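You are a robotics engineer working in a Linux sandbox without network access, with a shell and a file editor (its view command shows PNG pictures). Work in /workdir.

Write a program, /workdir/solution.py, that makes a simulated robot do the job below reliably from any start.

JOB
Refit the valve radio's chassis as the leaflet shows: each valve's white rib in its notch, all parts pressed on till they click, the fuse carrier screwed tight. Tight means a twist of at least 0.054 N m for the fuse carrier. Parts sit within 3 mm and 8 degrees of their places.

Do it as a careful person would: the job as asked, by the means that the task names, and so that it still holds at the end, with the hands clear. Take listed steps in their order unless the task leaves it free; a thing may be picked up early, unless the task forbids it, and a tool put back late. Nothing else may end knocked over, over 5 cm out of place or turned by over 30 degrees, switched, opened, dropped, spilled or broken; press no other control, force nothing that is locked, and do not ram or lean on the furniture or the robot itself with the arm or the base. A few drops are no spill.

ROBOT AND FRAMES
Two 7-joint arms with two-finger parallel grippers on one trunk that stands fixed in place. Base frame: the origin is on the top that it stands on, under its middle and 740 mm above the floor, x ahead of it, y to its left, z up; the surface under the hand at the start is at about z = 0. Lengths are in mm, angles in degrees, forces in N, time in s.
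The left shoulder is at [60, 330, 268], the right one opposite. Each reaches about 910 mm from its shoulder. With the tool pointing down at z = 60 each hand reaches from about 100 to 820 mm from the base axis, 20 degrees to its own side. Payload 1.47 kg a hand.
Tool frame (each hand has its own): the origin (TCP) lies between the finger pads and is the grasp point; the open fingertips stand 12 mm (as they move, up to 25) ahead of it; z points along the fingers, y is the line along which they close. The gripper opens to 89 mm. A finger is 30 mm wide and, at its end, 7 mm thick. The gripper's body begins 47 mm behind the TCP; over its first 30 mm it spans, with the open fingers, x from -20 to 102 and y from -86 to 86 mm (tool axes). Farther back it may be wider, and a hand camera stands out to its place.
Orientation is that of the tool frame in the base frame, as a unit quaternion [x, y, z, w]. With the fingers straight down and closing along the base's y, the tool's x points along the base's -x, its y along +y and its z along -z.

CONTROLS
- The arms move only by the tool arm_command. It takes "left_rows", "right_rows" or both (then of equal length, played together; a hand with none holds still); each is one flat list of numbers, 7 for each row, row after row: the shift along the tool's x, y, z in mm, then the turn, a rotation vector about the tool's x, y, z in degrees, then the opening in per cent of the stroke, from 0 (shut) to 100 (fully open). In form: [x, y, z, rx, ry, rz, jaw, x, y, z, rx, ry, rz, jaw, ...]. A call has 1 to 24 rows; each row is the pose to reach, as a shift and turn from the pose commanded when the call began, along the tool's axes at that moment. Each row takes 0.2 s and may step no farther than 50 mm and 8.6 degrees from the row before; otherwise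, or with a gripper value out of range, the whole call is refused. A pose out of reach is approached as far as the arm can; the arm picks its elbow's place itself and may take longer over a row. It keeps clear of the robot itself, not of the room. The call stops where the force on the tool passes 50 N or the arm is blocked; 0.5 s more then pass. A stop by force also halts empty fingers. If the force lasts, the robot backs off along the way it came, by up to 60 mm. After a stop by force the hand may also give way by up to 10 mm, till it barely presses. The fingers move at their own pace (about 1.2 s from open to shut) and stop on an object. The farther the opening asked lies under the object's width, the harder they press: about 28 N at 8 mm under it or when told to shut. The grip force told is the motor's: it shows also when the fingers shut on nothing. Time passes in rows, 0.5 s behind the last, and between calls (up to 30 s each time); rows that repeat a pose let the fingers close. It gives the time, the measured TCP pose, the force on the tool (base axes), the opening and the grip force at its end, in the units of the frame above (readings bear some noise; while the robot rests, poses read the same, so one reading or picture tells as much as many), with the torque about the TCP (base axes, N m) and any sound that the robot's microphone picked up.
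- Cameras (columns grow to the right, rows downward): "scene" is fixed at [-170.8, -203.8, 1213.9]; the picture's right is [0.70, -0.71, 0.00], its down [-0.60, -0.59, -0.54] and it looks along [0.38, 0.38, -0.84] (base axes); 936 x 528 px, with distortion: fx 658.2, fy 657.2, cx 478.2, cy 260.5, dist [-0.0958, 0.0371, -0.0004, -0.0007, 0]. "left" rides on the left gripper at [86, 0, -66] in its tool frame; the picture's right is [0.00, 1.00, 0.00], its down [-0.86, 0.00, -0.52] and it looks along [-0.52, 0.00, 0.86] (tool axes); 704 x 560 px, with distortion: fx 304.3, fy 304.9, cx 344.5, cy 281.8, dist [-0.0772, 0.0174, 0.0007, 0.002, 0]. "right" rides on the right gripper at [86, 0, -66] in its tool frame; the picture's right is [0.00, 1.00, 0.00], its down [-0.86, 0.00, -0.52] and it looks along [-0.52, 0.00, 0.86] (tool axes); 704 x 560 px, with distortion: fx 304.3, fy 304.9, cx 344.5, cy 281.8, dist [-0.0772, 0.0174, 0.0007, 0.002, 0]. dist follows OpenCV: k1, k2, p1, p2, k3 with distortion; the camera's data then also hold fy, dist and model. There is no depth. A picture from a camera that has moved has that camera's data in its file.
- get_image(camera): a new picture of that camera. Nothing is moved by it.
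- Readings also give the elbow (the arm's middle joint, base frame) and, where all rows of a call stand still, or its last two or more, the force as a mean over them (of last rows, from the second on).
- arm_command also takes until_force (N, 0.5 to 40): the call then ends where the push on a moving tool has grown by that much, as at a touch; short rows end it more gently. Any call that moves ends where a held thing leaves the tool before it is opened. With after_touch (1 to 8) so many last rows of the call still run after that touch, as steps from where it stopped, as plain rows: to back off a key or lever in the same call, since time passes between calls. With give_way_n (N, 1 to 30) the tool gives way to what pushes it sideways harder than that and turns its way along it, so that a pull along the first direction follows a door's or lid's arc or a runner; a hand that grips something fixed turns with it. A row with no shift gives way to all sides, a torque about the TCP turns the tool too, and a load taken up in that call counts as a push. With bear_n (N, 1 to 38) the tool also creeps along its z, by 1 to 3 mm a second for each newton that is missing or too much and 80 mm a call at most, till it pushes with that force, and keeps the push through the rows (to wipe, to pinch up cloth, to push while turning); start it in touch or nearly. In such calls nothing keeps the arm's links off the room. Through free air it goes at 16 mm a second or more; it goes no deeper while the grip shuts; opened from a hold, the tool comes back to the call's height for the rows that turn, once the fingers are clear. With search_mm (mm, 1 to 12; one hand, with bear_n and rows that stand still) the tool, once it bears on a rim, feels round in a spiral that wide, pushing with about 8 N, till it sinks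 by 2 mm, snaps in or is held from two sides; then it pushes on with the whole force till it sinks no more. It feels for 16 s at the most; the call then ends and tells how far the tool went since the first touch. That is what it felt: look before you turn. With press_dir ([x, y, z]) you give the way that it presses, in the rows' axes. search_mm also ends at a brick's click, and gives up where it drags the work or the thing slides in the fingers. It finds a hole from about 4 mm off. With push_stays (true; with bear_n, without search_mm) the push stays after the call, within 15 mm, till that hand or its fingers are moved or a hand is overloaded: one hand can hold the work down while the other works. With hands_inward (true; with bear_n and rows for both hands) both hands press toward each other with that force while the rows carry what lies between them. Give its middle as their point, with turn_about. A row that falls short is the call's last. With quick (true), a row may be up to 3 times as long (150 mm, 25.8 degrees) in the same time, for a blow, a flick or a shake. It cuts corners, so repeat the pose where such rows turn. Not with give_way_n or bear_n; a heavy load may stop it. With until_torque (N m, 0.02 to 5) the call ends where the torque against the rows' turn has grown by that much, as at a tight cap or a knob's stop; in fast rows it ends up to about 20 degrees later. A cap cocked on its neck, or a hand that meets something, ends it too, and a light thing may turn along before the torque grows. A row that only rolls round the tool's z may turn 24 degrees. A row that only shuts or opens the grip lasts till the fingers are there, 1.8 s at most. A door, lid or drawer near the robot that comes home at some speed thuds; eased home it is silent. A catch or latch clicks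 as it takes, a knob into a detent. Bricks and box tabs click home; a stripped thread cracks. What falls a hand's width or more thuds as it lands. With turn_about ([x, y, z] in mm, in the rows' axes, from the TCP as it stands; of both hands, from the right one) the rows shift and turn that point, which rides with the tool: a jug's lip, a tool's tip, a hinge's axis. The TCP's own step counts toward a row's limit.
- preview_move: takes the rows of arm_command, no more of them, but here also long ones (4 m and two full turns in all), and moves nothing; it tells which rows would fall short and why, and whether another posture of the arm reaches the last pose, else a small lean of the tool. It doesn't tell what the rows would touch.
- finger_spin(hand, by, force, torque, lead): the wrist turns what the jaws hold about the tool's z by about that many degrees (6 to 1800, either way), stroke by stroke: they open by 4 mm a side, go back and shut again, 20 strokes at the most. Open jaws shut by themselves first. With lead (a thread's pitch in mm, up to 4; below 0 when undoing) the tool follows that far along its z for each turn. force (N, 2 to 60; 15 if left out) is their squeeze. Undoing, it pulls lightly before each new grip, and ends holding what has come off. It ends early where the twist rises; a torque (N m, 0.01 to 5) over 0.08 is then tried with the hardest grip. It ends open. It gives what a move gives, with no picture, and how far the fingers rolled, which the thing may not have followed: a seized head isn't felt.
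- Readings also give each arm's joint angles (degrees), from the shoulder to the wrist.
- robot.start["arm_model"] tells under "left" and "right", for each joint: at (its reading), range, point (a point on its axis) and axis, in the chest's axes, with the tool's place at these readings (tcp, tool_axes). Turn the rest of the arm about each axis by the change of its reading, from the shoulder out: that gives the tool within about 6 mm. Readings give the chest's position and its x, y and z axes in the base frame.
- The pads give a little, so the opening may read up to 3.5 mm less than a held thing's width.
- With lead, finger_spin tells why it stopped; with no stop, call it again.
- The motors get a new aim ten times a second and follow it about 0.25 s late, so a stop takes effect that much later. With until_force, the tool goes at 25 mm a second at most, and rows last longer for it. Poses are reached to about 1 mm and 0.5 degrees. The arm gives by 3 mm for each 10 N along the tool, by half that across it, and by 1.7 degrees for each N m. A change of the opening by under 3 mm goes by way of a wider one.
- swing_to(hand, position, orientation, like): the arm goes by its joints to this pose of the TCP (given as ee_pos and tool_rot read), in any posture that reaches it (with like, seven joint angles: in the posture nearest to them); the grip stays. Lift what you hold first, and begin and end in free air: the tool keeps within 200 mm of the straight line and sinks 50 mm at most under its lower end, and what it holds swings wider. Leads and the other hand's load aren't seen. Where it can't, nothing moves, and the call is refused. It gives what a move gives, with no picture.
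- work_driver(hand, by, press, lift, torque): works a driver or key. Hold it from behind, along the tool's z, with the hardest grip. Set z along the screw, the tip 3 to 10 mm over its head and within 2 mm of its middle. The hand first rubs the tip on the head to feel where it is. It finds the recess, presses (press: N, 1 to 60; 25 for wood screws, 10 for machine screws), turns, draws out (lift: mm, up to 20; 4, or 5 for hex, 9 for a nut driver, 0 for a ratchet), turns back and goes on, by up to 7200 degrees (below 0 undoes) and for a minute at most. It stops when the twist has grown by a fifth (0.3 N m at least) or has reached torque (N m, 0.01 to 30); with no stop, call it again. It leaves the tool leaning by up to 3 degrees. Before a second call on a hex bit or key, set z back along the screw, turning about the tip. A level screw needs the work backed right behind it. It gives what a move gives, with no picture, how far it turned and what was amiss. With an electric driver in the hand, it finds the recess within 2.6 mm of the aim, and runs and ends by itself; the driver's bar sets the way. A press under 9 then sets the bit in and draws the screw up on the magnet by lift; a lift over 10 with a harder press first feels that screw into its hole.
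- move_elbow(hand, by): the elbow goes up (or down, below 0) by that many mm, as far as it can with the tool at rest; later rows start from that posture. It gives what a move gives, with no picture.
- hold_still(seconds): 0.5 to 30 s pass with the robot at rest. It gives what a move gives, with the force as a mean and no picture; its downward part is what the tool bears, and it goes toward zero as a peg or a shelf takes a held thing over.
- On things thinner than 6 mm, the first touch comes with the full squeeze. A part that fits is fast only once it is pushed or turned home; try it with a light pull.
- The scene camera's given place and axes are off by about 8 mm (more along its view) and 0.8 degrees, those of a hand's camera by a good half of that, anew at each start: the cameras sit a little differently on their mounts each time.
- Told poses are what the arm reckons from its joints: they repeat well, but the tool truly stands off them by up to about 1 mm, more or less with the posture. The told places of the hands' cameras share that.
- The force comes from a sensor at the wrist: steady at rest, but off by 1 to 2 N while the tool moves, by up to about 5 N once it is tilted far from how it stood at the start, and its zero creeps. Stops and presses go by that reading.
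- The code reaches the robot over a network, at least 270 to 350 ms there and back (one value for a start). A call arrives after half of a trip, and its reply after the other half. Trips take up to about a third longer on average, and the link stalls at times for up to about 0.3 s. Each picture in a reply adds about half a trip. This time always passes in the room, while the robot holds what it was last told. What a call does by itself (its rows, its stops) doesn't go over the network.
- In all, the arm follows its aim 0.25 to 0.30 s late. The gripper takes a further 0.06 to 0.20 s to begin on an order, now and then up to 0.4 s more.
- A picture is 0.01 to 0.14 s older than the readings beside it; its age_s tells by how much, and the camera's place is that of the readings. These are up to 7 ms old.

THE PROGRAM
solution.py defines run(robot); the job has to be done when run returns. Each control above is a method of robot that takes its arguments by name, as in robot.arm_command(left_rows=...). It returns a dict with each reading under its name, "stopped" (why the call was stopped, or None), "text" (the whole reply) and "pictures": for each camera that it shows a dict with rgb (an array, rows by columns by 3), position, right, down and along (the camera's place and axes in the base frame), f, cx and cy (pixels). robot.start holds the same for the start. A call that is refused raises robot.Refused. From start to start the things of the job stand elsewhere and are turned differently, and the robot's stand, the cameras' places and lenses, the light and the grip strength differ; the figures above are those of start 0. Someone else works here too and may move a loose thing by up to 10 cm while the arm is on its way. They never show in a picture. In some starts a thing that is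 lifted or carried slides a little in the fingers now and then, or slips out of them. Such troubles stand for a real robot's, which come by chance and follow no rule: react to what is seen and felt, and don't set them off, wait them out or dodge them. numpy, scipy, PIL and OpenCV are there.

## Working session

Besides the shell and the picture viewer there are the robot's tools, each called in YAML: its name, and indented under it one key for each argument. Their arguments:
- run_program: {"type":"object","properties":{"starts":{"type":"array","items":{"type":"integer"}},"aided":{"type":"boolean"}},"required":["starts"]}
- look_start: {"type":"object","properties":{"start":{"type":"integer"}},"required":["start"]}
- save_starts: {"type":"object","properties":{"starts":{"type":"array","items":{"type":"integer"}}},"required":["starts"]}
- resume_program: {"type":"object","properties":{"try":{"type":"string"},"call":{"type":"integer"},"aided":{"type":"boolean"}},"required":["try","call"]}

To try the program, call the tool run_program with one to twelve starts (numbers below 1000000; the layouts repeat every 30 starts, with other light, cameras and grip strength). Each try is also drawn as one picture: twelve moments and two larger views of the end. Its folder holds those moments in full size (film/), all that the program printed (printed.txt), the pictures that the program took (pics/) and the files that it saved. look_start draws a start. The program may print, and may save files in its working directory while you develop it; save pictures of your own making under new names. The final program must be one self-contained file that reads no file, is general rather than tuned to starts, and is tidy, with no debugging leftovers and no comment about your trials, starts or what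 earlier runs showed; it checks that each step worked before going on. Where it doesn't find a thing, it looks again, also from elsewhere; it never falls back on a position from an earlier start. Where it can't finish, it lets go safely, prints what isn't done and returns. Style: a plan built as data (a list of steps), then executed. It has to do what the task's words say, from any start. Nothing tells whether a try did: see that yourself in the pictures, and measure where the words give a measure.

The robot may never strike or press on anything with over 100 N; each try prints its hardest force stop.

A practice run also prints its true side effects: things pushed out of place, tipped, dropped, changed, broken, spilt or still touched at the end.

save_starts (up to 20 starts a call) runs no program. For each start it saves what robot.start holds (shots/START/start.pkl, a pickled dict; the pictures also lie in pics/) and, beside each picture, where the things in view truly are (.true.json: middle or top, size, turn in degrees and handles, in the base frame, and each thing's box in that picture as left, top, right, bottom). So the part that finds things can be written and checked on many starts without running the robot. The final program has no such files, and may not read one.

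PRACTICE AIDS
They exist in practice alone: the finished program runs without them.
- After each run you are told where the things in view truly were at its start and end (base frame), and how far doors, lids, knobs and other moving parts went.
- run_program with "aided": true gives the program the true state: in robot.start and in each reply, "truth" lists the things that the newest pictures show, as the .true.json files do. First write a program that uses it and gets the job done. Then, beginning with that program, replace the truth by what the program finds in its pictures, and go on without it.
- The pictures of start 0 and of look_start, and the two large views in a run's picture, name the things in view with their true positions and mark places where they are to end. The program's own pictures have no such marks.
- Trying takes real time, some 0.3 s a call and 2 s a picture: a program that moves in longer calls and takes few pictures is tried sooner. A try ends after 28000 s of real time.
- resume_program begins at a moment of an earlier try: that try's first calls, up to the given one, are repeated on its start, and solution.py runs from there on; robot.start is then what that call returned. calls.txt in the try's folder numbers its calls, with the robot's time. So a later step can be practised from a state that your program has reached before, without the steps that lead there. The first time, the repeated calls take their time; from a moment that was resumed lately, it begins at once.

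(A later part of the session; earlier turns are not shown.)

```bash
cd /workdir; cat dev/lab3.py; echo ------; cat dev/lab6.py; echo -----; cat dev/net.py; ls dev/data | head -100; ls data 2>/dev/null | head
```

```text
from lab2 import *
XY=np.eye(3)[:2]
SUNK={CAPACITOR:11.5,FUSE:10.5,LINK:7.5,**{k:9.5 for k in (BLUE,GOLD,RED,SILVER,BLACK)}}
def shift(w,T,fixed,off,R=2.5):
    """line the loose things up with the picture"""
    got=[]
    for u in T:
        if u[3] not in('loose','other'): continue
        u[1]=u[1]+off*(u[0] not in (KNOB,BLOCK) or u[3]=='other'); th=Thing(*u[:3])
        if 304/length(th.middle-w.position)>.95 and w.sees(th.middle[None])[0][0] and u[0] is not BLOCK:
            a=align(w,th,fixed,XY,R)
            if a and a[2]>.1 and abs(a[0]).max()<R-.1: u[1]=u[1]+np.r_[a[0],0]; got.append(a[0])
    return got
def survey_data(n):
    D=[]; C=Chassis(); C.state=CAL[n]['state']; fixed=MAST+[prism(C.place((0,0,0)),PLATE_HALF,C.yaw,45)]; W=list(zip(cviews(n),views(n))); got=[]
    for w,p in W: got+=shift(w,[[*u,'loose'] for u in static_things(n) if u[0] not in (KNOB,BLOCK)],fixed,np.zeros(3),4)
    off=np.r_[np.median(got,0),0] if len(got)>5 else np.zeros(3)
    for w,p in W:
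        T=[[*u,'loose'] for u in static_things(n)]; shift(w,T,fixed,off)
        lab,cen=render(w,[u[:3] for u in T],CAL[n]['state'][12:],ROOM[str(n)]['leaf'],np.r_[label_balls(p),MASTB],(*p['tcp'],p['opening'][p['hand']]),[(C.place((*m,0)),r,t) for m,r,t in STUBS]); D.append(pack(w,lab,cen,n))
    print(n,off,len(got),flush=True); pickle.dump(D,open(f'/workdir/data/s{n}.pkl','wb'))
def run_data(run,show=None):
    n=int(run.split('start')[1]); R=records(run); got={h:[] for h in HANDS}; D=[]; ims=[]
    for r in R:
        if r['phase']=='pick' and not r['held'] and r['eye'][0][2]<240:
            T,C,odd=scene(r,n); u=min(T,key=lambda u:length(u[1]-r['tcp'][0]))
            if u[0] is not KNOB: got[r['hand']]+=shift(rview(r),[u],MAST,np.zeros(3),5)
    offs={h:np.r_[np.median(got[h],0),0] if len(got[h])>3 else np.zeros(3) for h in HANDS}; last=None; prev=None
    for r in R:
        T,C,odd=scene(r,n); w=rview(r,r['found']>0); fixed=MAST+[prism(C.place((0,0,0)),PLATE_HALF,C.yaw,45)]; op=r['opening'][r['hand']]
        if odd: continue
        (p0,A0),(p1,A1)=r['told_eye'],(w.position,w.axes); Rm=A1@A0.T; fix=lambda p:p1+Rm@(p-p0); tp,tA=fix(r['tcp'][0]),Rm@r['tcp'][1]
        shift(w,T,fixed,offs[r['hand']]); balls=label_balls(r); own=length(balls[:,:3]-r['tcp'][0])<200; balls[own,:3]=p1+(balls[own,:3]-p0)@Rm.T
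        covered=[u[1] for u in T if u[3]=='fitted']; stubs=[(C.place((*m,0)),rr,t) for m,rr,t in STUBS]; stubs=[s for s in stubs if not any(length((s[0]-f)[:2])<4 for f in covered)]
        def draw():
            th=[(*u[:3],(lambda P,z,s=SUNK[u[0]]:z<s) if u[3]=='fitted' and u[0] in SUNK else None) for u in T]
            wt=[6 if u[3]=='held' or length((u[1]-tp)[:2])<30 else .5 if u[3]=='fitted' else 1 for u in T]
            return render(w,th,r['state'][12:],r['leaflet'],np.r_[balls,MASTB],(tp,tA,op),stubs,wt)
        for i,u in enumerate(T):
            if u[3]=='held':
                if any(u[0] is k for k in (KNOB,*COILS)) and length(u[1]-r['held'][1])<1e-6: pass
                else: u[1]=u[1]+offs[r['hand']]
                f=fix(u[1]); f=f-tA[:,1]*((f-tp)@tA[:,1]); u[1]=f; lab,_=draw(); inst=render.inst.copy(); grown=cv2.dilate(((inst==i)&(lab[...,2]>0)).astype('u1'),np.ones((3,3)))
                def mask(P,N):
                    px=w.project(P); c,rw=px.round().clip(0,w.size-1).astype(int).T; y=abs((P-tp)@tA[:,1]); z=(P-tp)@tA[:,2]
                    return (grown[rw,c]>0)&((y<op/2-1.5)|(z>fingertip(op)+3))
                B=turn(2,bearing(tA[:,1])-90).T[:2]*np.array([[1],[.4]]); a=align(w,Thing(*u[:3]),fixed,B,3,mask)
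                if a and a[2]>.07 and abs(a[0]).max()<2.9: u[1]=u[1]+a[0]@B
        lab,cen=draw(); d=pack(w,lab,cen,n); near=[length((u[1]-tp)[:2])<30 for u in T]
        d['w']=.6 if r['phase']=='survey' else 1.; d['up']=True; D.append(d)
        if show and r['call'] in show: ims.append(overlay(w.rgb,lab)[110:500,150:540])
    print(run,len(R),len(D),offs,flush=True)
    if show: return ims
    pickle.dump(D,open(f'/workdir/data/r{run}.pkl','wb'))
if __name__=='__main__':
    for a in sys.argv[1:]: survey_data(int(a)) if a.isdigit() else run_data(a)
------
"""training data of the topple runs"""
from lab4 import *
allt=pickle.load(open('tracks2.pkl','rb'))
def topple_data(run,show=()):
    n=int(run.split('start')[1]); R=records(run); TR=allt[run]; D=[]; ims=[]; late=[KNOB,*COILS]; stand=[]; static=static_things(n%30)
    for u in TR: u['kind']=KINDS[u['k']]; u['bad']|=u['id']==40
    for r in R:
        for t in r['truth']:
            if 'chassis' in t['name'] or t['tilt']>6 or kind_of(t['name']) not in late: continue
            k,f,A=tpose(t); own=[s for s in stand if s[0] is k and length(s[1]-f)<2.5]
            if own: own[0][3].append(r['call'])
            elif f[2]<50: stand.append([k,f,A,[r['call']]])
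    got={h:[] for h in HANDS}
    for r in R:
        if r['phase']=='pick' and not r['held'] and r['eye'][0][2]<240:
            c=[t for t in r['truth'] if 'chassis' not in t['name'] and t['tilt']<3 and length(np.array(t['centre'])-r['tcp'][0])[()]<130]
            if c: got[r['hand']]+=shift(rview(r),[[*tpose(min(c,key=lambda t:length(np.array(t['centre'])-r['tcp'][0]))),'loose']],MAST,np.zeros(3),5)
    offs={h:np.r_[np.median(got[h],0),0] if len(got[h])>3 else np.zeros(3) for h in HANDS}
    for r in R:
        if r['phase']=='survey': continue
        C=Chassis(); C.state=r['state']; T=[]; ign=[]; held=r['held'] and Thing(KINDS[r['held'][0]],*r['held'][1:]); full=len(r['truth'])>=16; heldin=False
        def lyer(u,c):
            if u['bad']: ign.append((c,u['kind']))
            else: T.append([u['kind'],c-u['A'][:,2]*u['kind'].height/2,u['A'],'other' if abs(u['A'][2,2])<.5 or u['A'][2,2]<0 else 'loose'])
        for t in r['truth']:
            if 'chassis' in t['name']: continue
            k=kind_of(t['name']); c=np.array(t['centre'],float)
            if held and held.kind is k and length(held.middle-c)<40:
                heldin=True
                if t['tilt']<4 and held.standing: T.append([*tpose(t),'held'])
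                else: ign.append((c,k))
            elif t['tilt']<=6: T.append([*tpose(t),'loose'])
            else: lyer([u for u in TR if u['kind'] is k and length(u['c']-c)<2.6][0],c)
        if held and not heldin: ign.append((held.middle,held.kind))
        have=lambda k,c:any(u[0] is k and length(Thing(*u[:3]).middle-c)<15 for u in T) or any(kk is k and length(cc-c)<15 for cc,kk in ign)
        T.append([*[u for u in static if u[0] is BLOCK][0],'loose'])
        if full:
            for u in TR:
                if u['calls'][0]<=r['call']<=u['calls'][-1] and not have(u['kind'],u['c']): lyer(u,u['c'])
            for k,f,A,calls in stand:
                if calls[0]<=r['call']<=calls[-1] and not have(k,f+UP*k.height/2): T.append([k,f,A,'loose'])
            for k,f,A in static:
                if k is KNOB and not have(k,f+UP*10) and any(KINDS[i] is k and length(g-f)<5 for i,g,*_ in r['loose']): T.append([k,f,A,'loose'])
        for i,f,A,trust,*_ in r['loose']:
            th=Thing(KINDS[i],f,A)
            if th.kind in late and trust>1 and not have(th.kind,th.middle): ign.append((th.middle,th.kind))
        w=rview(r,r['found']>0); fixed=MAST+[prism(C.place((0,0,0)),PLATE_HALF,C.yaw,45)]; op=r['opening'][r['hand']]
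        (p0,A0),(p1,A1)=r['told_eye'],(w.position,w.axes); Rm=A1@A0.T; tp,tA=p1+Rm@(r['tcp'][0]-p0),Rm@r['tcp'][1]
        for u in T:
            if u[3]=='held': u[3]='other'
        shift(w,T,fixed,offs[r['hand']]); balls=label_balls(r); own=length(balls[:,:3]-r['tcp'][0])<200; balls[own,:3]=p1+(balls[own,:3]-p0)@Rm.T
        wt=[(5 if u[2][2,2]<.5 else .4)*(3 if length((Thing(*u[:3]).middle-tp)[:2])<70 and u[2][2,2]<.5 else 1) for u in T]
        lab,cen=render(w,[u[:3] for u in T],r['state'][12:],r['leaflet'],np.r_[balls,MASTB],(tp,tA,op),[(C.place((*m,0)),rr,t) for m,rr,t in STUBS],wt)
        odd=np.isin(render.inst,[i for i,u in enumerate(T) if u[2][2,2]<.5 and u[0].keyed]).astype('u1'); lab[...,1]=lab[...,1]&254|cv2.dilate(odd,np.ones((17,17)))
        for c,k in ign: lab[w.cover(np.r_[c,k.height/2+k.radius*.6][None])<60000,2]=0
        d=pack(w,lab,cen,n); d['lsb']=True; d['w']=1.6 if any(x[3]>1 for x in cen) else .4; D.append(d)
        if r['call'] in show or show==1 and len(D)%20==0: ims.append(overlay(w.rgb,lab)[40:460,110:590])
    print(run,len(R),len(D),offs,flush=True); pickle.dump(D,open(f'/workdir/data/t{run}.pkl','wb')); return ims
if __name__=='__main__':
    for i,run in enumerate(TRUNS):
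        ims=topple_data(run,type('A',(int,),{'__contains__':lambda s,x:False})(1))
        if i==0: save(sheet(ims,3))
-----
import numpy as np, cv2, pickle, glob, sys, time, os
from scipy.linalg.blas import sgemm
cv2.setNumThreads(1)
NOUT=18
# name: (taps, cin, cout)
SPEC={'stem':(1,48,16),'e1':(9,16,16),'d2':(1,64,24),'e2':(9,24,24),'d3':(1,96,32),'e3':(9,32,32),'d4':(1,128,44),'e4':(9,44,44),'f4':(9,44,44),
      'u3':(1,44,32),'g3':(9,32,32),'u2':(1,32,24),'g2':(9,24,24),'u1':(1,24,16),'g1':(9,16,16),'out':(1,16,NOUT)}
def init(rng):
    P={}
    for k,(t,a,b) in SPEC.items():
        P[k]=(rng.normal(size=(t,a,b))*np.sqrt((2 if t==1 and k[0]!='u' else .5)/(t*a))).astype('f4'); P[k+'b']=np.zeros(b,'f4')
    P['out']*=.2; P['outb'][0]=4; return P
def acc(c,a,b): sgemm(1.,b.T,a.T,1.,c.T,overwrite_c=1)
class Net:
    def __init__(s,P): s.P=P; s.G={k:np.zeros_like(v) for k,v in P.items()}
    def lin(s,k,x):
        W=s.P[k][0]; X=x.reshape(-1,x.shape[-1]); y=X@W; y+=s.P[k+'b']
        def back(g,need=True):
            g=g.reshape(-1,g.shape[-1]); s.G[k][0]+=X.T@g; s.G[k+'b']+=np.ones(len(g),'f4')@g
            return (g@W.T).reshape(x.shape) if need else None
        return y.reshape(x.shape[:-1]+(-1,)),back
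    def res(s,k,x,d=1):
        """x + conv(relu(x))"""
        H,Wd,c=x.shape; Wp=Wd+2*d; xp=np.zeros((H+2*d+1,Wp,c),'f4'); np.maximum(x,0,out=xp[d:d+H,d:d+Wd]); X=xp.reshape(-1,c); M=H*Wp; W=s.P[k]
        offs=[i*d*Wp+j*d for i in range(3) for j in range(3)]; y=np.empty((M,c),'f4'); y[:]=s.P[k+'b']
        for t,o in enumerate(offs): acc(y,X[o:o+M],W[t])
        def back(g):
            gp=np.zeros((H,Wp,c),'f4'); gp[:,:Wd]=g; gp=gp.reshape(-1,c); dX=np.zeros_like(X); s.G[k+'b']+=np.ones(M,'f4')@gp; Wt=np.ascontiguousarray(W.transpose(0,2,1))
            for t,o in enumerate(offs): s.G[k][t]+=X[o:o+M].T@gp; acc(dX[o:o+M],gp,Wt[t])
            r=dX.reshape(xp.shape)[d:d+H,d:d+Wd]*(x>0); r+=g; return r
        return x+y.reshape(H,Wp,c)[:,:Wd],back
    def run(s,x):
        H,W,_=x.shape; xp=np.pad(x,((1,1),(1,1),(0,0)),'edge'); col=np.lib.stride_tricks.sliding_window_view(xp,(4,4,3))[::2,::2,0].reshape(H//2,W//2,48)
        a,b0=s.lin('stem',col); a1,b1=s.res('e1',a); T=[]; skips=[a1]; a=a1
        for l in '234':
            h,w,c=a.shape; m=a>0; z=(a*m).reshape(h//2,2,w//2,2,c).transpose(0,2,1,3,4).reshape(h//2,w//2,4*c)
            z,bd=s.lin('d'+l,z); a,be=s.res('e'+l,z); T.append((m,bd,be)); skips.append(a)
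        a,bf=s.res('f4',a,2); U=[]
        for l in '321':
            m=a>0; z,bu=s.lin('u'+l,a*m); sk=skips[int(l)-1]; h,w,c=z.shape
            z=(sk.reshape(h,2,w,2,c)+z[:,None,:,None]).reshape(sk.shape); a,bg=s.res('g'+l,z); U.append((m,bu,bg))
        mo=a>0; y,bo=s.lin('out',a*mo)
        def back(g):
            g=bo(g)*mo; gs=[]
            for m,bu,bg in U[::-1]:
                g=bg(g); gs.append(g); g=bu(g[::2,::2]+g[1::2,::2]+g[::2,1::2]+g[1::2,1::2])*m
            g=bf(g)
            for (m,bd,be),gk in zip(T[::-1],gs[::-1]):
                g=bd(be(g)); h,w,c=g.shape; g=g.reshape(h,w,2,2,c//4).transpose(0,2,1,3,4).reshape(m.shape)*m; g+=gk
            b0(b1(g),False)
        return y,back
MIX=np.array([[.6,1.8,1.5],[.6,0,-3.],[.6,-1.8,1.5]],'f4')
def prep(rgb): return (np.log(rgb.astype('f4')+12)-np.array([4.7,4.5,4.2],'f4'))@MIX
def crops(d,rng,n,S=160):
    im=cv2.imdecode(d['jpg'],1)[...,::-1].astype('f4'); lab=cv2.imdecode(d['lab'],1); lab[...,1]&=254+('lsb' in d); H,W=im.shape[:2]
    half=None
    for _ in range(n):
        if d['cen'] and rng.random()<.72:
            cen=np.array(d['cen']); w=np.array([1,1,1,1,1.5,1.7,.8,1,1.2,1.5,1.2,1.7,1.2,.8,.7])[cen[:,2].astype(int)]*cen[:,3]*np.where((cen[:,4]<4)&(cen[:,4]>.5),1,.05); u=cen[rng.choice(len(cen),p=w/w.sum())]; z=1+(u[4]>rng.uniform(1.5,2.1)); c=u[:2]+rng.uniform(-45,45,2)*z
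        else: c=rng.uniform((50,50),(W-50,H-50)); z=1+(d['plane'][int(c[1]//32),int(c[0]//32)]>rng.uniform(1.5,2.1))
        c=c.clip(55*z,(W-55*z,H-55*z)); sc=np.exp(rng.uniform(-.2,.25)); an=rng.uniform(0,6.284) if rng.random()<.5 else rng.normal(0,.2); A=sc*np.array([[np.cos(an),-np.sin(an)],[np.sin(an),np.cos(an)]])@np.diag([rng.choice((-1,1)),np.exp(rng.normal(0,.04))])
        if z==2 and half is None: half=cv2.resize(im,None,fx=.5,fy=.5,interpolation=cv2.INTER_AREA)
        x=cv2.warpAffine(im if z==1 else half,np.c_[A,(c+.5)/z-.5-A@np.full(2,(S-1)/2)],(S,S),flags=cv2.INTER_LINEAR|cv2.WARP_INVERSE_MAP,borderMode=cv2.BORDER_REPLICATE)
        y=cv2.warpAffine(lab,np.c_[2*z*A,c-z*A@np.full(2,(S-2)/2)],(S//2,S//2),flags=cv2.INTER_NEAREST|cv2.WARP_INVERSE_MAP)
        v=y[...,2]; q=(v.astype('i2')-1)//2/(10*z*sc); y[...,2]=np.where((v==0)|(q>2.5)|(y[...,0]>0)&(q<.42),0,2-v%2)
        r=rng.random()
        if r<.25: x=cv2.GaussianBlur(x,(0,0),rng.uniform(.4,1.1))
        elif r<.55: x=(x+rng.uniform(.3,1.2)*(x-cv2.GaussianBlur(x,(0,0),1))).clip(0,255)
        g=x@np.full((3,1),1/3,'f4'); x=(g+(x-g)*np.float32(np.exp(rng.normal(0,.1)))).clip(0,255)
        x=100*(x/100)**np.float32(np.exp(rng.normal(0,.08)))*np.exp(rng.normal(0,.2)+rng.normal(0,.05,3)).astype('f4')
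        x+=rng.standard_normal((S,S,1),dtype='f4')*np.float32(rng.uniform(0,4)/z*(rng.random()<.6))
        yield prep(x.clip(0,255)),y
def loss(y,t):
    z=y[...,:16]; z=np.exp(z-z.max(-1,keepdims=True)); p=z/(z@np.ones((16,1),'f4')); c=t[...,0].astype(int); ok=(t[...,2]>0).astype('f4'); fg=c>0
    w=ok*(1+2*cv2.dilate(fg.astype('u1'),np.ones((7,7)))).astype('f4'); pt=np.take_along_axis(p,c[...,None],-1); np.put_along_axis(p,c[...,None],pt-1,-1)
    g=np.empty_like(y); g[...,:16]=p*w[...,None]; e=y[...,16]-(t[...,1]/np.float32(127.5)-1); m=ok*fg; g[...,16]=(e*4).clip(-1,1)*m*1.5
    rb=(t[...,2]==2); pr=1/(1+np.exp(-y[...,17].clip(-30,30))); wr=ok*(1+3*((c>=9)&(c<=13)|rb)).astype('f4')*(1+.5*rb)*(t[...,1]%2==0); g[...,17]=(pr-rb)*wr
    return g/np.float32(c.size),np.array([(-np.log(pt[...,0]+1e-9)*w).mean(),(abs(e)*m).sum(),m.sum(),((pt[...,0]<.5)*m).sum(),((pt[...,0]<.5)*ok*~fg).sum(),(rb&(wr>0)).sum(),(rb&(pr<.5)&(wr>0)).sum(),(~rb&(pr>.5)&(wr>0)).sum()])
def ortho(G):
    X=G/(np.linalg.norm(G)+1e-12); tr=X.shape[0]>X.shape[1]; X=X.T if tr else X
    for _ in range(5): A=X@X.T; X=3.4445*X+(-4.775*A+2.0315*A@A)@X
    return X.T if tr else X
if __name__=='__main__':
    out,steps,lr0=sys.argv[1],int(sys.argv[2]),float(sys.argv[3]); rng=np.random.default_rng(int(time.time()))
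    P=init(rng); old=pickle.load(open(sys.argv[4],'rb')); P['outb'][17]=-5
    for k,v in old.items():
        if P[k].shape!=v.shape and k in SPEC: P[k]*=.3; P[k][:,v.shape[1]:,:v.shape[2]]=0
        P[k][tuple(slice(0,n) for n in v.shape)]=v
    N=Net(P)
    hold=set(eval(os.environ.get('HOLD','[]'))); D=[]; blob=open('/tmp/blob.bin','wb')
    for f in glob.glob('/workdir/data/*.pkl'):
        for d in pickle.load(open(f,'rb')):
            if d['n']%30 in hold: continue
            for key in('jpg','lab'): at=blob.tell(); blob.write(d[key].tobytes()); d[key]=(at,blob.tell())
            D.append(d)
    blob.close(); blob=np.memmap('/tmp/blob.bin','u1','r')
    for d in D:
        for key in('jpg','lab'): d[key]=blob[slice(*d[key])]
    pw=np.array([d.get('w',1.) for d in D]); pw/=pw.sum(); print(len(D),sum(v.size for v in P.values()),flush=True)
    M={k:np.zeros_like(v) for k,v in P.items()}; V={k:np.zeros_like(v) for k,v in P.items()}; pool=[]; st=0; t0=time.time()
    for it in range(1,steps+1):
        lr=lr0*min(1,it/100,(steps-it+1)/(.6*steps)+.01)
        while len(pool)<150: pool+=list(crops(D[rng.choice(len(D),p=pw)],rng,4))
        for _ in range(8):
            x,t=pool.pop(rng.integers(len(pool))); y,back=N.run(x); g,l=loss(y,t); back(g); st=st+l
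        for k in P:
            g=N.G[k]; M[k]=.93*M[k]+.07*g
            if k in SPEC and k!='out':
                u=(.93*M[k]+.07*g).reshape(-1,g.shape[-1]); P[k]*=np.float32(1-lr*.02); P[k]-=np.float32(lr)*ortho(u).reshape(g.shape)
            else: V[k]=.99*V[k]+.01*g*g; P[k]-=np.float32(lr*.3)*M[k]/(np.sqrt(V[k]/(1-.99**it))+1e-7)
            g[:]=0
        if it%250==0 or it==30:
            print(it,round(time.time()-t0),'loss %.4f h %.3f miss %.3f fp %.3f rib miss %.3f fp %.3f'%(st[0]/2000,st[1]/st[2]/2,st[3]/st[2],st[4]/st[2],st[6]/st[5],st[7]/st[5]),flush=True); st=0; pickle.dump(P,open(out,'wb'))
    pickle.dump(P,open(out,'wb'))
held
r011_start25.pkl
r011_start8.pkl
r012_start100.pkl
r012_start101.pkl
r012_start102.pkl
r012_start90.pkl
r012_start91.pkl
r012_start92.pkl
r012_start93.pklls: cannot access 'dev/data': No such file or directory
```

```bash
cd /workdir; cat src/a_head.py src/b_arm.py src/c_move.py
```

```text
"""Refit the valve radio's chassis as the leaflet shows.

The job is the list PLAN. The hand cameras find the chassis and the loose parts; each part is then
picked up, brought over its place, pressed home and checked. Lengths are mm, angles degrees.
"""
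import base64
import heapq
import itertools
import math
import re
import zlib
from collections import deque, namedtuple
from dataclasses import dataclass, field

import cv2
import numpy as np
from scipy.optimize import least_squares
from scipy.spatial.transform import Rotation

# ---------------------------------------------------------------- geometry

UP = np.array([0.0, 0.0, 1.0])


def turn(axis, degrees):
    """Rotation matrices about a coordinate axis (0, 1 or 2)."""
    angle = np.radians(np.asarray(degrees, float))
    i, j = (axis + 1) % 3, (axis + 2) % 3
    matrix = np.zeros(angle.shape + (3, 3))
    matrix[..., axis, axis] = 1
    matrix[..., i, i] = matrix[..., j, j] = np.cos(angle)
    matrix[..., j, i] = np.sin(angle)
    matrix[..., i, j] = -np.sin(angle)
    return matrix


def spin(vector):
    """The rotation matrix of a rotation vector in degrees."""
    return cv2.Rodrigues(np.radians(np.asarray(vector, float)))[0]


def spin_of(matrix):
    return Rotation.from_matrix(matrix).as_rotvec(degrees=True)


def length(vector):
    return np.linalg.norm(vector, axis=-1)


def unit(vector):
    return vector / np.maximum(length(vector), 1e-9)[..., None]


def wrap(degrees, period=360):
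    return (degrees + period / 2) % period - period / 2


def bearing(vector):
    return np.degrees(np.arctan2(vector[..., 1], vector[..., 0]))


def tool_axes(yaw, pitch):
    """The tool pointing down, its camera toward yaw + 180, leaning about the closing axis."""
    return turn(2, yaw) @ turn(1, pitch + 180)


# ---------------------------------------------------------------- the arms' shape

HANDS = ("left", "right")
OTHER = {"left": "right", "right": "left"}
SHOULDER = {"left": np.array([60.0, 330, 268]), "right": np.array([60.0, -330, 268])}
JOINT_SIGN = {"left": np.array([-1.0, 1, -1, -1, -1, 1, -1]), "right": np.array([1.0, 1, 1, -1, 1, 1, 1])}
JOINT_ZERO = np.array([0, 0, 0, 180.0, 0, 0, 0])
JOINT_LOW = np.array([-175.0, -116, -175, -3, -175, 0, -175])      # the wrist is never folded over
JOINT_HIGH = np.array([175.0, 118, 175, 181, 175, 178, 175])
LINKS = (((0, 0, 0), 0), ((0, 0, 0), -90), ((0, -293, 0), 90), ((52.5, 0, 0), 90),
         ((77.5, -342.5, 0), 90), ((0, 0, 0), 90), ((76, 97, 0), -90))
FLANGE = 150.0
FULL_OPENING = 88.8

# Balls that cover the right arm: link, x, y, z in the link's frame, radius.
ARM_BALLS = np.array([
    (0, 0, 0, -240, 52), (0, 0, 0, -195, 48), (0, 0, 0, -150, 48), (0, 0, 0, -105, 48),
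    (0, 0, 0, -55, 48), (0, 0, 0, 0, 52), (0, 0, 45, 0, 52), (0, 0, 88, 0, 50),
    (1, 0, -55, 88, 48), (1, 0, -115, 80, 48), (1, 0, -130, 10, 50), (1, 0, -175, 0, 48),
    (2, 0, 0, -65, 48), (2, 15, 0, -20, 48), (2, 52, 0, 0, 50), (2, 52, -50, 0, 50),
    (3, 0, 0, 80, 48), (3, 40, -50, 78, 42), (3, 75, -90, 60, 46), (3, 77, -88, 0, 46),
    (3, 77, -140, 0, 44), (3, 77, -190, 0, 44),
    (4, 0, 25, -110, 34), (4, 0, 60, -60, 32), (4, 0, 55, 0, 42), (4, 0, 0, 0, 44),
    (5, 35, 0, -10, 44), (5, 76, -25, 0, 44), (5, 76, 20, 0, 44), (5, 76, 60, 0, 42)], float)
ARM_LINK = ARM_BALLS[:, 0].astype(int)
# Balls that cover the gripper's body and its camera: x, y, z in the tool frame, radius.
BODY_BALLS = np.array(
    [(x, y, -65, 18) for x in (-4, 16) for y in (-35, -12, 12, 35)]
    + [(0, y, z, 38) for y in (-14, 14) for z in (-100, -140)]
    + [(-46, y, z, 17) for y in (-9, 9) for z in (-92, -114)]
    + [(x, y, z, 15) for x, z in ((84, -82), (95, -76), (104, -96)) for y in (-10, 10)]
    + [(60, 0, -110, 14)], float)


def fingertip(opening):
    """How far the fingertips stand ahead of the TCP."""
    return -30.0 + math.sqrt(55.0 ** 2 - (opening / 2 - 9) ** 2)


def hand_balls(opening):
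    """Balls that cover the whole gripper at this opening."""
    half, tip = opening / 2, fingertip(opening)
    finger = [(x, half + y, tip - z, 3.5) for x in (-11.5, -4, 4, 11.5)
              for y, z in ((3.5, 3.5), (8.5, 12))]
    finger += [(x, half + 8, tip - z, 4) for x in (-11, 11) for z in (23, 34)]
    finger += [(x, half + 9, tip - 46, 8) for x in (-7, 7)]
    finger += [(0, half + 26, tip - 60, 9), (0, 45 + 0.37 * opening, tip - 70 - 0.1 * opening, 9)]
    finger = np.array(finger + [(4, 13 + 0.3 * opening, -48, 11)])
    return np.r_[BODY_BALLS, finger, finger * (1, -1, 1, 1)]


def link_frames(hand, joints):
    """Origins and axes of the seven links and of the tool, for any array of postures."""
    angles = np.asarray(joints, float) * JOINT_SIGN[hand] + JOINT_ZERO
    origin, axes, origins, frames = SHOULDER[hand], np.eye(3), [], []
    for i, (offset, twist) in enumerate(LINKS):
        origin = origin + axes @ np.array(offset, float)
        axes = axes @ turn(0, twist) @ turn(2, angles[..., i])
        origins.append(np.broadcast_to(origin, angles.shape[:-1] + (3,)))
        frames.append(axes)
    return np.stack(origins + [origin + FLANGE * axes[..., 2]], -2), np.stack(frames + [axes], -3)


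def tool_pose(hand, joints):
    origins, frames = link_frames(hand, joints)
    return origins[..., 7, :], frames[..., 7, :, :]


def carry_balls(balls, position, axes):
    """Balls given in a frame, put into the base frame."""
    centres = position[..., None, :] + balls[:, :3] @ np.swapaxes(axes, -1, -2)
    return np.concatenate([centres, np.broadcast_to(balls[:, 3:], centres.shape[:-1] + (1,))], -1)


def arm_balls(hand, joints):
    origins, frames = link_frames(hand, joints)
    offsets = ARM_BALLS[:, 1:4].copy()
    if hand == "left":
        offsets[np.arange(len(offsets)), 1 + ARM_LINK % 2] *= -1
    centres = origins[..., ARM_LINK, :] + (frames[..., ARM_LINK, :, :] @ offsets[..., None])[..., 0]
    return np.concatenate([centres, np.broadcast_to(ARM_BALLS[:, 4:], centres.shape[:-1] + (1,))], -1)


def ball_gap(some, others):
    """The least distance between two sets of balls."""
    a, b = some[..., :3], others[..., :3]
    squares = (a * a).sum(-1)[..., None] + (b * b).sum(-1)[..., None, :] - 2 * a @ np.swapaxes(b, -1, -2)
    return (np.sqrt(np.maximum(squares, 0)) - some[..., None, 3] - others[..., None, :, 3]).min((-1, -2))


def own_gap(arm, hand):
    """The least distance between the parts of one arm that can meet."""
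    return np.min([ball_gap(hand, arm[..., :23, :]), ball_gap(arm[..., 22:, :], arm[..., :14, :]),
                   ball_gap(arm[..., 19:22, :], arm[..., :10, :])], 0)


def postures(hand, position, axes):
    """All postures that reach the given poses, over a grid of last joint angles (NaN: none)."""
    last = np.arange(-171.0, 172, 3)
    position, axes = position[..., None, :], axes[..., None, :, :]
    wrist_axes = axes @ turn(2, -last) @ turn(0, 90)
    reach = position - FLANGE * axes[..., 2] - wrist_axes @ np.array([76.0, 97, 0]) - SHOULDER[hand]
    upper, fore, found = math.hypot(293, 52.5), math.hypot(342.5, 77.5), []
    with np.errstate(invalid="ignore", divide="ignore"):
        bend = np.arccos((length(reach) ** 2 - upper ** 2 - fore ** 2) / (2 * upper * fore))
        q4 = np.degrees(math.atan2(293, 52.5) + math.atan2(342.5, 77.5) - bend)
        elbow_axes = turn(0, 90) @ turn(2, q4)
        line3 = unit(np.array([52.5, 0, 293]) + elbow_axes @ np.array([77.5, -342.5, 0]))
        cos5 = -(elbow_axes[..., 1] * line3).sum(-1)
        side3 = -elbow_axes[..., 1] - cos5[..., None] * line3
        line = unit(reach)
        cos6 = (wrist_axes[..., 2] * line).sum(-1)
        side6 = unit(wrist_axes[..., 2] - cos6[..., None] * line)
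        swivel = (-cos5 / length(side3) * cos6 / np.sqrt(1 - cos6 ** 2))[..., None]
        frame3 = np.stack([line3, unit(side3), np.cross(line3, unit(side3))], -2)
        for branch in (1, -1):
            side = swivel * side6 + branch * np.sqrt(1 - swivel ** 2) * np.cross(line, side6)
            top = np.stack([line, side, np.cross(line, side)], -1) @ frame3
            rest = np.swapaxes(top @ elbow_axes @ turn(0, 90), -1, -2) @ wrist_axes
            q5, q6 = np.arctan2(rest[..., 0, 2], -rest[..., 1, 2]), np.arctan2(rest[..., 2, 0], rest[..., 2, 1])
            for flip in (1, -1):
                angles = (np.arctan2(flip * top[..., 1, 2], flip * top[..., 0, 2]),
                          flip * np.arccos(top[..., 2, 2].clip(-1, 1)),
                          np.arctan2(flip * top[..., 2, 1], -flip * top[..., 2, 0]),
                          np.radians(q4), q5, q6, np.radians(last) + 0 * q5)
                found.append((np.degrees(np.stack(angles, -1)) - JOINT_ZERO) * JOINT_SIGN[hand])
        found = np.concatenate(found, -2)
        found[~((found > JOINT_LOW + 3) & (found < JOINT_HIGH - 3)).all(-1)] = np.nan
    return found


def glide(hand, joints, shift, steps=4):
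    """The postures along a straight move of the tool, by least joint motion (NaN: out of reach)."""
    joints = np.array(joints, float)
    start, axes = tool_pose(hand, joints)
    way = []
    for k in range(1, steps + 1):
        for _ in range(3):
            origins, frames = link_frames(hand, joints)
            hinges = frames[..., :7, :, 2] * JOINT_SIGN[hand][:, None]
            rates = np.concatenate([np.cross(hinges, origins[..., 7:, :] - origins[..., :7, :]), 200 * hinges], -1)
            error = np.concatenate([start + shift * k / steps - origins[..., 7, :],
                                    100 * np.cross(frames[..., 7, :, :], axes, axis=-2).sum(-1)], -1)
            effort = np.linalg.solve(np.swapaxes(rates, -1, -2) @ rates + 20 * np.eye(6), error[..., None])
            joints = joints + np.degrees(rates @ effort)[..., 0].clip(-20, 20)
        good = (length(error) < 2) & ((joints > JOINT_LOW + 2) & (joints < JOINT_HIGH - 2)).all(-1)
        way.append(np.where(good[..., None], joints, np.nan))
    return np.stack(way, -2)


# ---------------------------------------------------------------- moving clear of the room

class Trouble(Exception):
    """A step did not go as planned."""


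FELL_SHORT = "the arm fell short"
Prism = namedtuple("Prism", "x y half_x half_y yaw top rounding bottom lean")


def prism(centre, half, yaw, top, rounding=0.0, bottom=-1000.0, lean=0.0):
    """An obstacle whose footprint is a rectangle widened by a radius; it may lean along its own x."""
    return Prism(centre[0], centre[1], half[0], half[1], yaw, top, rounding, bottom, lean)


def prism_gaps(balls, prisms):
    """The distance of each ball from the nearest of the prisms."""
    x, y, half_x, half_y, yaw, top, rounding, bottom, lean = np.asarray(prisms, np.float32).T
    balls = balls.astype(np.float32)
    cos, sin = np.cos(np.radians(yaw)), np.sin(np.radians(yaw))
    dx, dy, z = balls[..., 0:1] - x, balls[..., 1:2] - y, balls[..., 2:3]
    a, b = (abs(dx * cos + dy * sin - lean * z) - half_x) / np.hypot(1, lean), abs(dy * cos - dx * sin) - half_y
    side, above = beyond(a, b) - rounding, np.maximum(z - top, bottom - z)
    return beyond(side, above).min(-1) - balls[..., 3]


def beyond(a, b):
    """The distance from a corner, given those from its two faces."""
    return np.sqrt(np.maximum(a, 0) ** 2 + np.maximum(b, 0) ** 2) + np.minimum(np.maximum(a, b), 0)


def tool_gap(balls, prisms):
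    """The room that a gripper has to spare among prisms on the table; its body wants more than its fingers."""
    gaps = np.minimum(prism_gaps(balls, prisms), balls[..., 2] - balls[..., 3])
    gaps[..., :len(BODY_BALLS)] -= 4
    return gaps.min(-1)


def posture_cost(joints):
    """How awkward a posture is: twisted, or near a joint's end."""
    room = np.minimum(joints - JOINT_LOW, JOINT_HIGH - joints)
    return 0.25 * abs(joints[..., 2]) + 0.25 * abs(joints[..., 4]) + np.maximum(15 - room, 0).sum(-1)


def off_shoulder(hand, position):
    """How far a point lies from the upright through a shoulder, where the arm's swings are erratic."""
    return length((position - SHOULDER[hand])[..., :2])


def swing_time(start, goal):
    return 1.5 + abs(goal - start).max(-1) / 55


class Arms:
    """Both arms: their last readings, straight moves, and swings that keep clear of the room."""

    def __init__(self, robot):
        self.robot = robot
        self.reply = robot.start
        self.aim = {hand: self.pose(hand) for hand in HANDS}
        self.jaw = {hand: FULL_OPENING for hand in HANDS}
        self.load = {hand: np.zeros((0, 4)) for hand in HANDS}
        self.trail = {hand: [self.joints(hand)] for hand in HANDS}
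        self.missed = {hand: deque(maxlen=8) for hand in HANDS}
        self.sounds = []

    def pose(self, hand):
        return (np.array(self.reply[hand + "_ee_pos"], float),
                Rotation.from_quat(self.reply[hand + "_tool_rot"]).as_matrix())

    def joints(self, hand):
        return np.array(self.reply[hand + "_joint angles"], float)

    def opening(self, hand):
        return self.reply[hand + "_opening"]

    def balls(self, hand, joints=None, laden=True):
        """Balls that cover an arm with its gripper and load, as it stands or in another posture."""
        joints = self.joints(hand) if joints is None else joints
        gripper = np.r_[hand_balls(self.opening(hand)), self.load[hand][:None if laden else 0]]
        return np.concatenate([arm_balls(hand, joints), carry_balls(gripper, *tool_pose(hand, joints))], -2)

    def note(self, hand, reply):
        """Take in the reply to a move; each sound is kept with where the arm was before and after."""
        before, self.reply = self.balls(hand), reply
        for sound in re.findall(r"\w+", " ".join(re.findall(r"heard: (.*)", reply["text"]))):
            self.sounds.append((sound, np.r_[before, self.balls(hand)]))
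        return reply["stopped"]

    def astray(self, hand, shift, angle):
        (position, axes), (aimed_at, aimed_along) = self.pose(hand), self.aim[hand]
        return length(position - aimed_at) > shift or length(spin_of(axes.T @ aimed_along)) > angle

    def move(self, hand, position=None, axes=None, jaw=None, step=45.0, dwell=0, **options):
        """Go straight to a pose; returns why the move was stopped, or None."""
        self.jaw[hand] = self.jaw[hand] if jaw is None else min(max(jaw, 0.0), FULL_OPENING)
        position = self.aim[hand][0] if position is None else np.asarray(position, float)
        axes = self.aim[hand][1] if axes is None else axes
        while True:
            origin, frame = self.aim[hand]
            change = np.r_[(position - origin) @ frame, spin_of(frame.T @ axes)]
            count = max(1, math.ceil(max(length(change[:3]) / step, length(change[3:]) / 8) - 1e-6))
            done = min(count, 24 - dwell)
            rows = [float(value) for k in [*range(1, done + 1)] + [done] * dwell
                    for value in (*(change * k / count), 100 * (self.jaw[hand] / FULL_OPENING))]
            stopped = self.note(hand, self.robot.arm_command(**{hand + "_rows": rows}, **options))
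            change *= done / count
            self.aim[hand] = (origin + frame @ change[:3], frame @ spin(change[3:]))
            if not stopped and "bear_n" not in options and ("out of reach" in self.reply["text"] or self.astray(hand, 8, 4)):
                stopped = FELL_SHORT
            if stopped or "bear_n" in options or self.astray(hand, 1.5, 0.7):
                self.aim[hand] = self.pose(hand)
            if stopped or done == count:
                return stopped

    @staticmethod
    def gaps(hand, joints, obstacles, gripper, others):
        """Room to spare in these postures: to the obstacles, within the arm, to the other arm."""
        arm, tool = arm_balls(hand, joints), carry_balls(gripper, *tool_pose(hand, joints))
        outer = np.minimum(prism_gaps(arm[..., 6:, :], obstacles).min(-1) - 10, tool_gap(tool, obstacles))
        return np.stack([outer, own_gap(arm, tool), ball_gap(np.concatenate([arm[..., 6:, :], tool], -2), others)], -1)

    def waypoints(self, hand, ends, scatter):
        """The two ends of a swing, and postures that it may go by."""
        shifted = [glide(hand, ends, np.array(shift))[:, -1]
                   for shift in ((0, 0, 90), (0, 0, 200), (-60, -60, 50), (70, 0, 60))]
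        nodes = shifted + [ends + (q1, 0, 0, 0, 0, 0, 0) for q1 in (-20, 20)]
        for share, (q2, q4) in itertools.product((0, 0.25, 0.5, 0.75, 1), ((-10, 115), (-25, 125), (5, 100))):
            q1, q7 = ((1 - share, share) @ ends)[[0, 6]]
            nodes.append([(q1, q2, 0, q4, 0, 180 - q4 - q2, q7)])
        nodes.append(((0.65, 0.35), (0.35, 0.65)) @ shifted[1])
        nodes.append([(*node[:6], q7) for node in shifted[1] for q7 in ends[:, 6]])
        nodes = np.concatenate([ends, self.trail[hand][-10:]] + nodes)
        if scatter:
            random = np.random.default_rng(scatter)
            nodes = np.r_[nodes, ends[np.arange(150) % 2] + random.normal(0, scatter, (150, 7))]
        tools = tool_pose(hand, nodes)[0]
        sound = (((nodes > JOINT_LOW + 2) & (nodes < JOINT_HIGH - 2)).all(-1)
                 & (tools[:, 2] < 520) & (off_shoulder(hand, tools) > 150))
        return np.r_[ends, nodes[2:][sound[2:]]]

    def route(self, hand, goal, obstacles, barred=(), utmost=24, scatter=0):
        """Postures to swing through to the goal, or None; failing the plain ones, ever more scattered are tried."""
        others, gripper = self.balls(OTHER[hand]), np.r_[hand_balls(self.opening(hand)), self.load[hand]]
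        nodes = self.waypoints(hand, np.array([self.joints(hand), goal]), scatter)
        wanted = np.array([20.0, 30, 45])
        spare = self.gaps(hand, nodes, obstacles, gripper, others)
        usable = [i for i in range(len(nodes)) if i < 2 or (spare[i] >= wanted - (scatter > 0) * 10).all()]

        def clear(i, j):
            if any(abs(nodes[i] - a).max() < 8 and abs(nodes[j] - b).max() < 8 for a, b in barred):
                return False
            share = np.linspace(0, 1, 4 + int(abs(nodes[j] - nodes[i]).max() / 4))[:, None]
            way = (1 - share) * nodes[i] + share * nodes[j]
            track = tool_pose(hand, way)[0]
            line = unit(track[-1] - track[0])
            along = ((track - track[0]) @ line).clip(0, length(track[-1] - track[0]))
            if (length(track - track[0] - along[:, None] * line).max() > 175
                    or track[:, 2].min() < min(track[0, 2], track[-1, 2]) - 38
                    or off_shoulder(hand, track).min() < min(130, off_shoulder(hand, track[[0, -1]]).min() - 10)):
                return False
            need = np.minimum(wanted, np.minimum(spare[i] - 3 + 60 * share, spare[j] - 3 + 60 * (1 - share)))
            return (self.gaps(hand, way, obstacles, gripper, others) >= need).all()

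        queue, reached = [(0.0, 0.0, (0,))], set()
        while queue:
            _, cost, path = heapq.heappop(queue)
            last = path[-1]
            if last in reached or (len(path) > 1 and not clear(path[-2], last)):
                continue
            if last == 1:
                return nodes[list(path[1:])]
            reached.add(last)
            for node in usable:
                if node not in reached:
                    total = cost + swing_time(nodes[last], nodes[node])
                    rest = 0 if node == 1 else swing_time(nodes[node], goal)
                    heapq.heappush(queue, (total + rest, total, path + (node,)))
        return self.route(hand, goal, obstacles, barred, utmost, scatter + 12) if scatter < utmost else None

    def swing(self, hand, goal, obstacles, scatter=24):
        """Bring an arm into a posture through free air; tells whether there was a way."""
        barred = []
        while len(barred) < 6 and sum(abs(end - goal).max() < 8 for _, end in barred) < 3:
            way = [] if abs(self.joints(hand) - goal).max() < 0.3 else self.route(hand, goal, obstacles, barred, scatter)
            if way is None:
                break
            for joints in way:
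                (position, axes), start = tool_pose(hand, joints), self.joints(hand)
                try:
                    stopped = self.note(hand, self.robot.swing_to(
                        hand=hand, position=position.tolist(), like=joints.tolist(),
                        orientation=Rotation.from_matrix(axes).as_quat().tolist()))
                except self.robot.Refused:
                    barred.append((start, joints))
                    break
                self.aim[hand] = self.pose(hand) if stopped else (position, axes)
                if stopped:
                    raise Trouble(f"the {hand} arm's swing was stopped: {stopped}")
                self.trail[hand].append(joints)
            else:
                return True
        self.missed[hand].append(goal)
        return False

    def settle(self, hand, positions, axes, obstacles, gripper, others, room=22, ranks=(0, 3, 7, 12, 20)):
        """For each pose the handiest clear posture and its cost (infinite: there is none)."""
        found = postures(hand, positions, axes)
        costs = np.nan_to_num(posture_cost(found) + 2 * swing_time(self.joints(hand), found), nan=np.inf)
        for missed in self.missed[hand]:
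            costs += 150 * (abs(found - missed).max(-1) < 20)
        order = np.argsort(costs, -1)[:, ranks]
        found, costs = np.take_along_axis(found, order[..., None], 1), np.take_along_axis(costs, order, 1)
        real = np.isfinite(costs)
        if real.any():
            spare = self.gaps(hand, found[real], obstacles, gripper, others)
            costs[real] += np.where((spare >= (room, 30, 45)).all(-1),
                                    np.maximum((22, 60, 80) - spare, 0) @ (1, 0.4, 0.2), np.inf)
        return found[np.arange(len(found)), costs.argmin(-1)], costs.min(-1)
```

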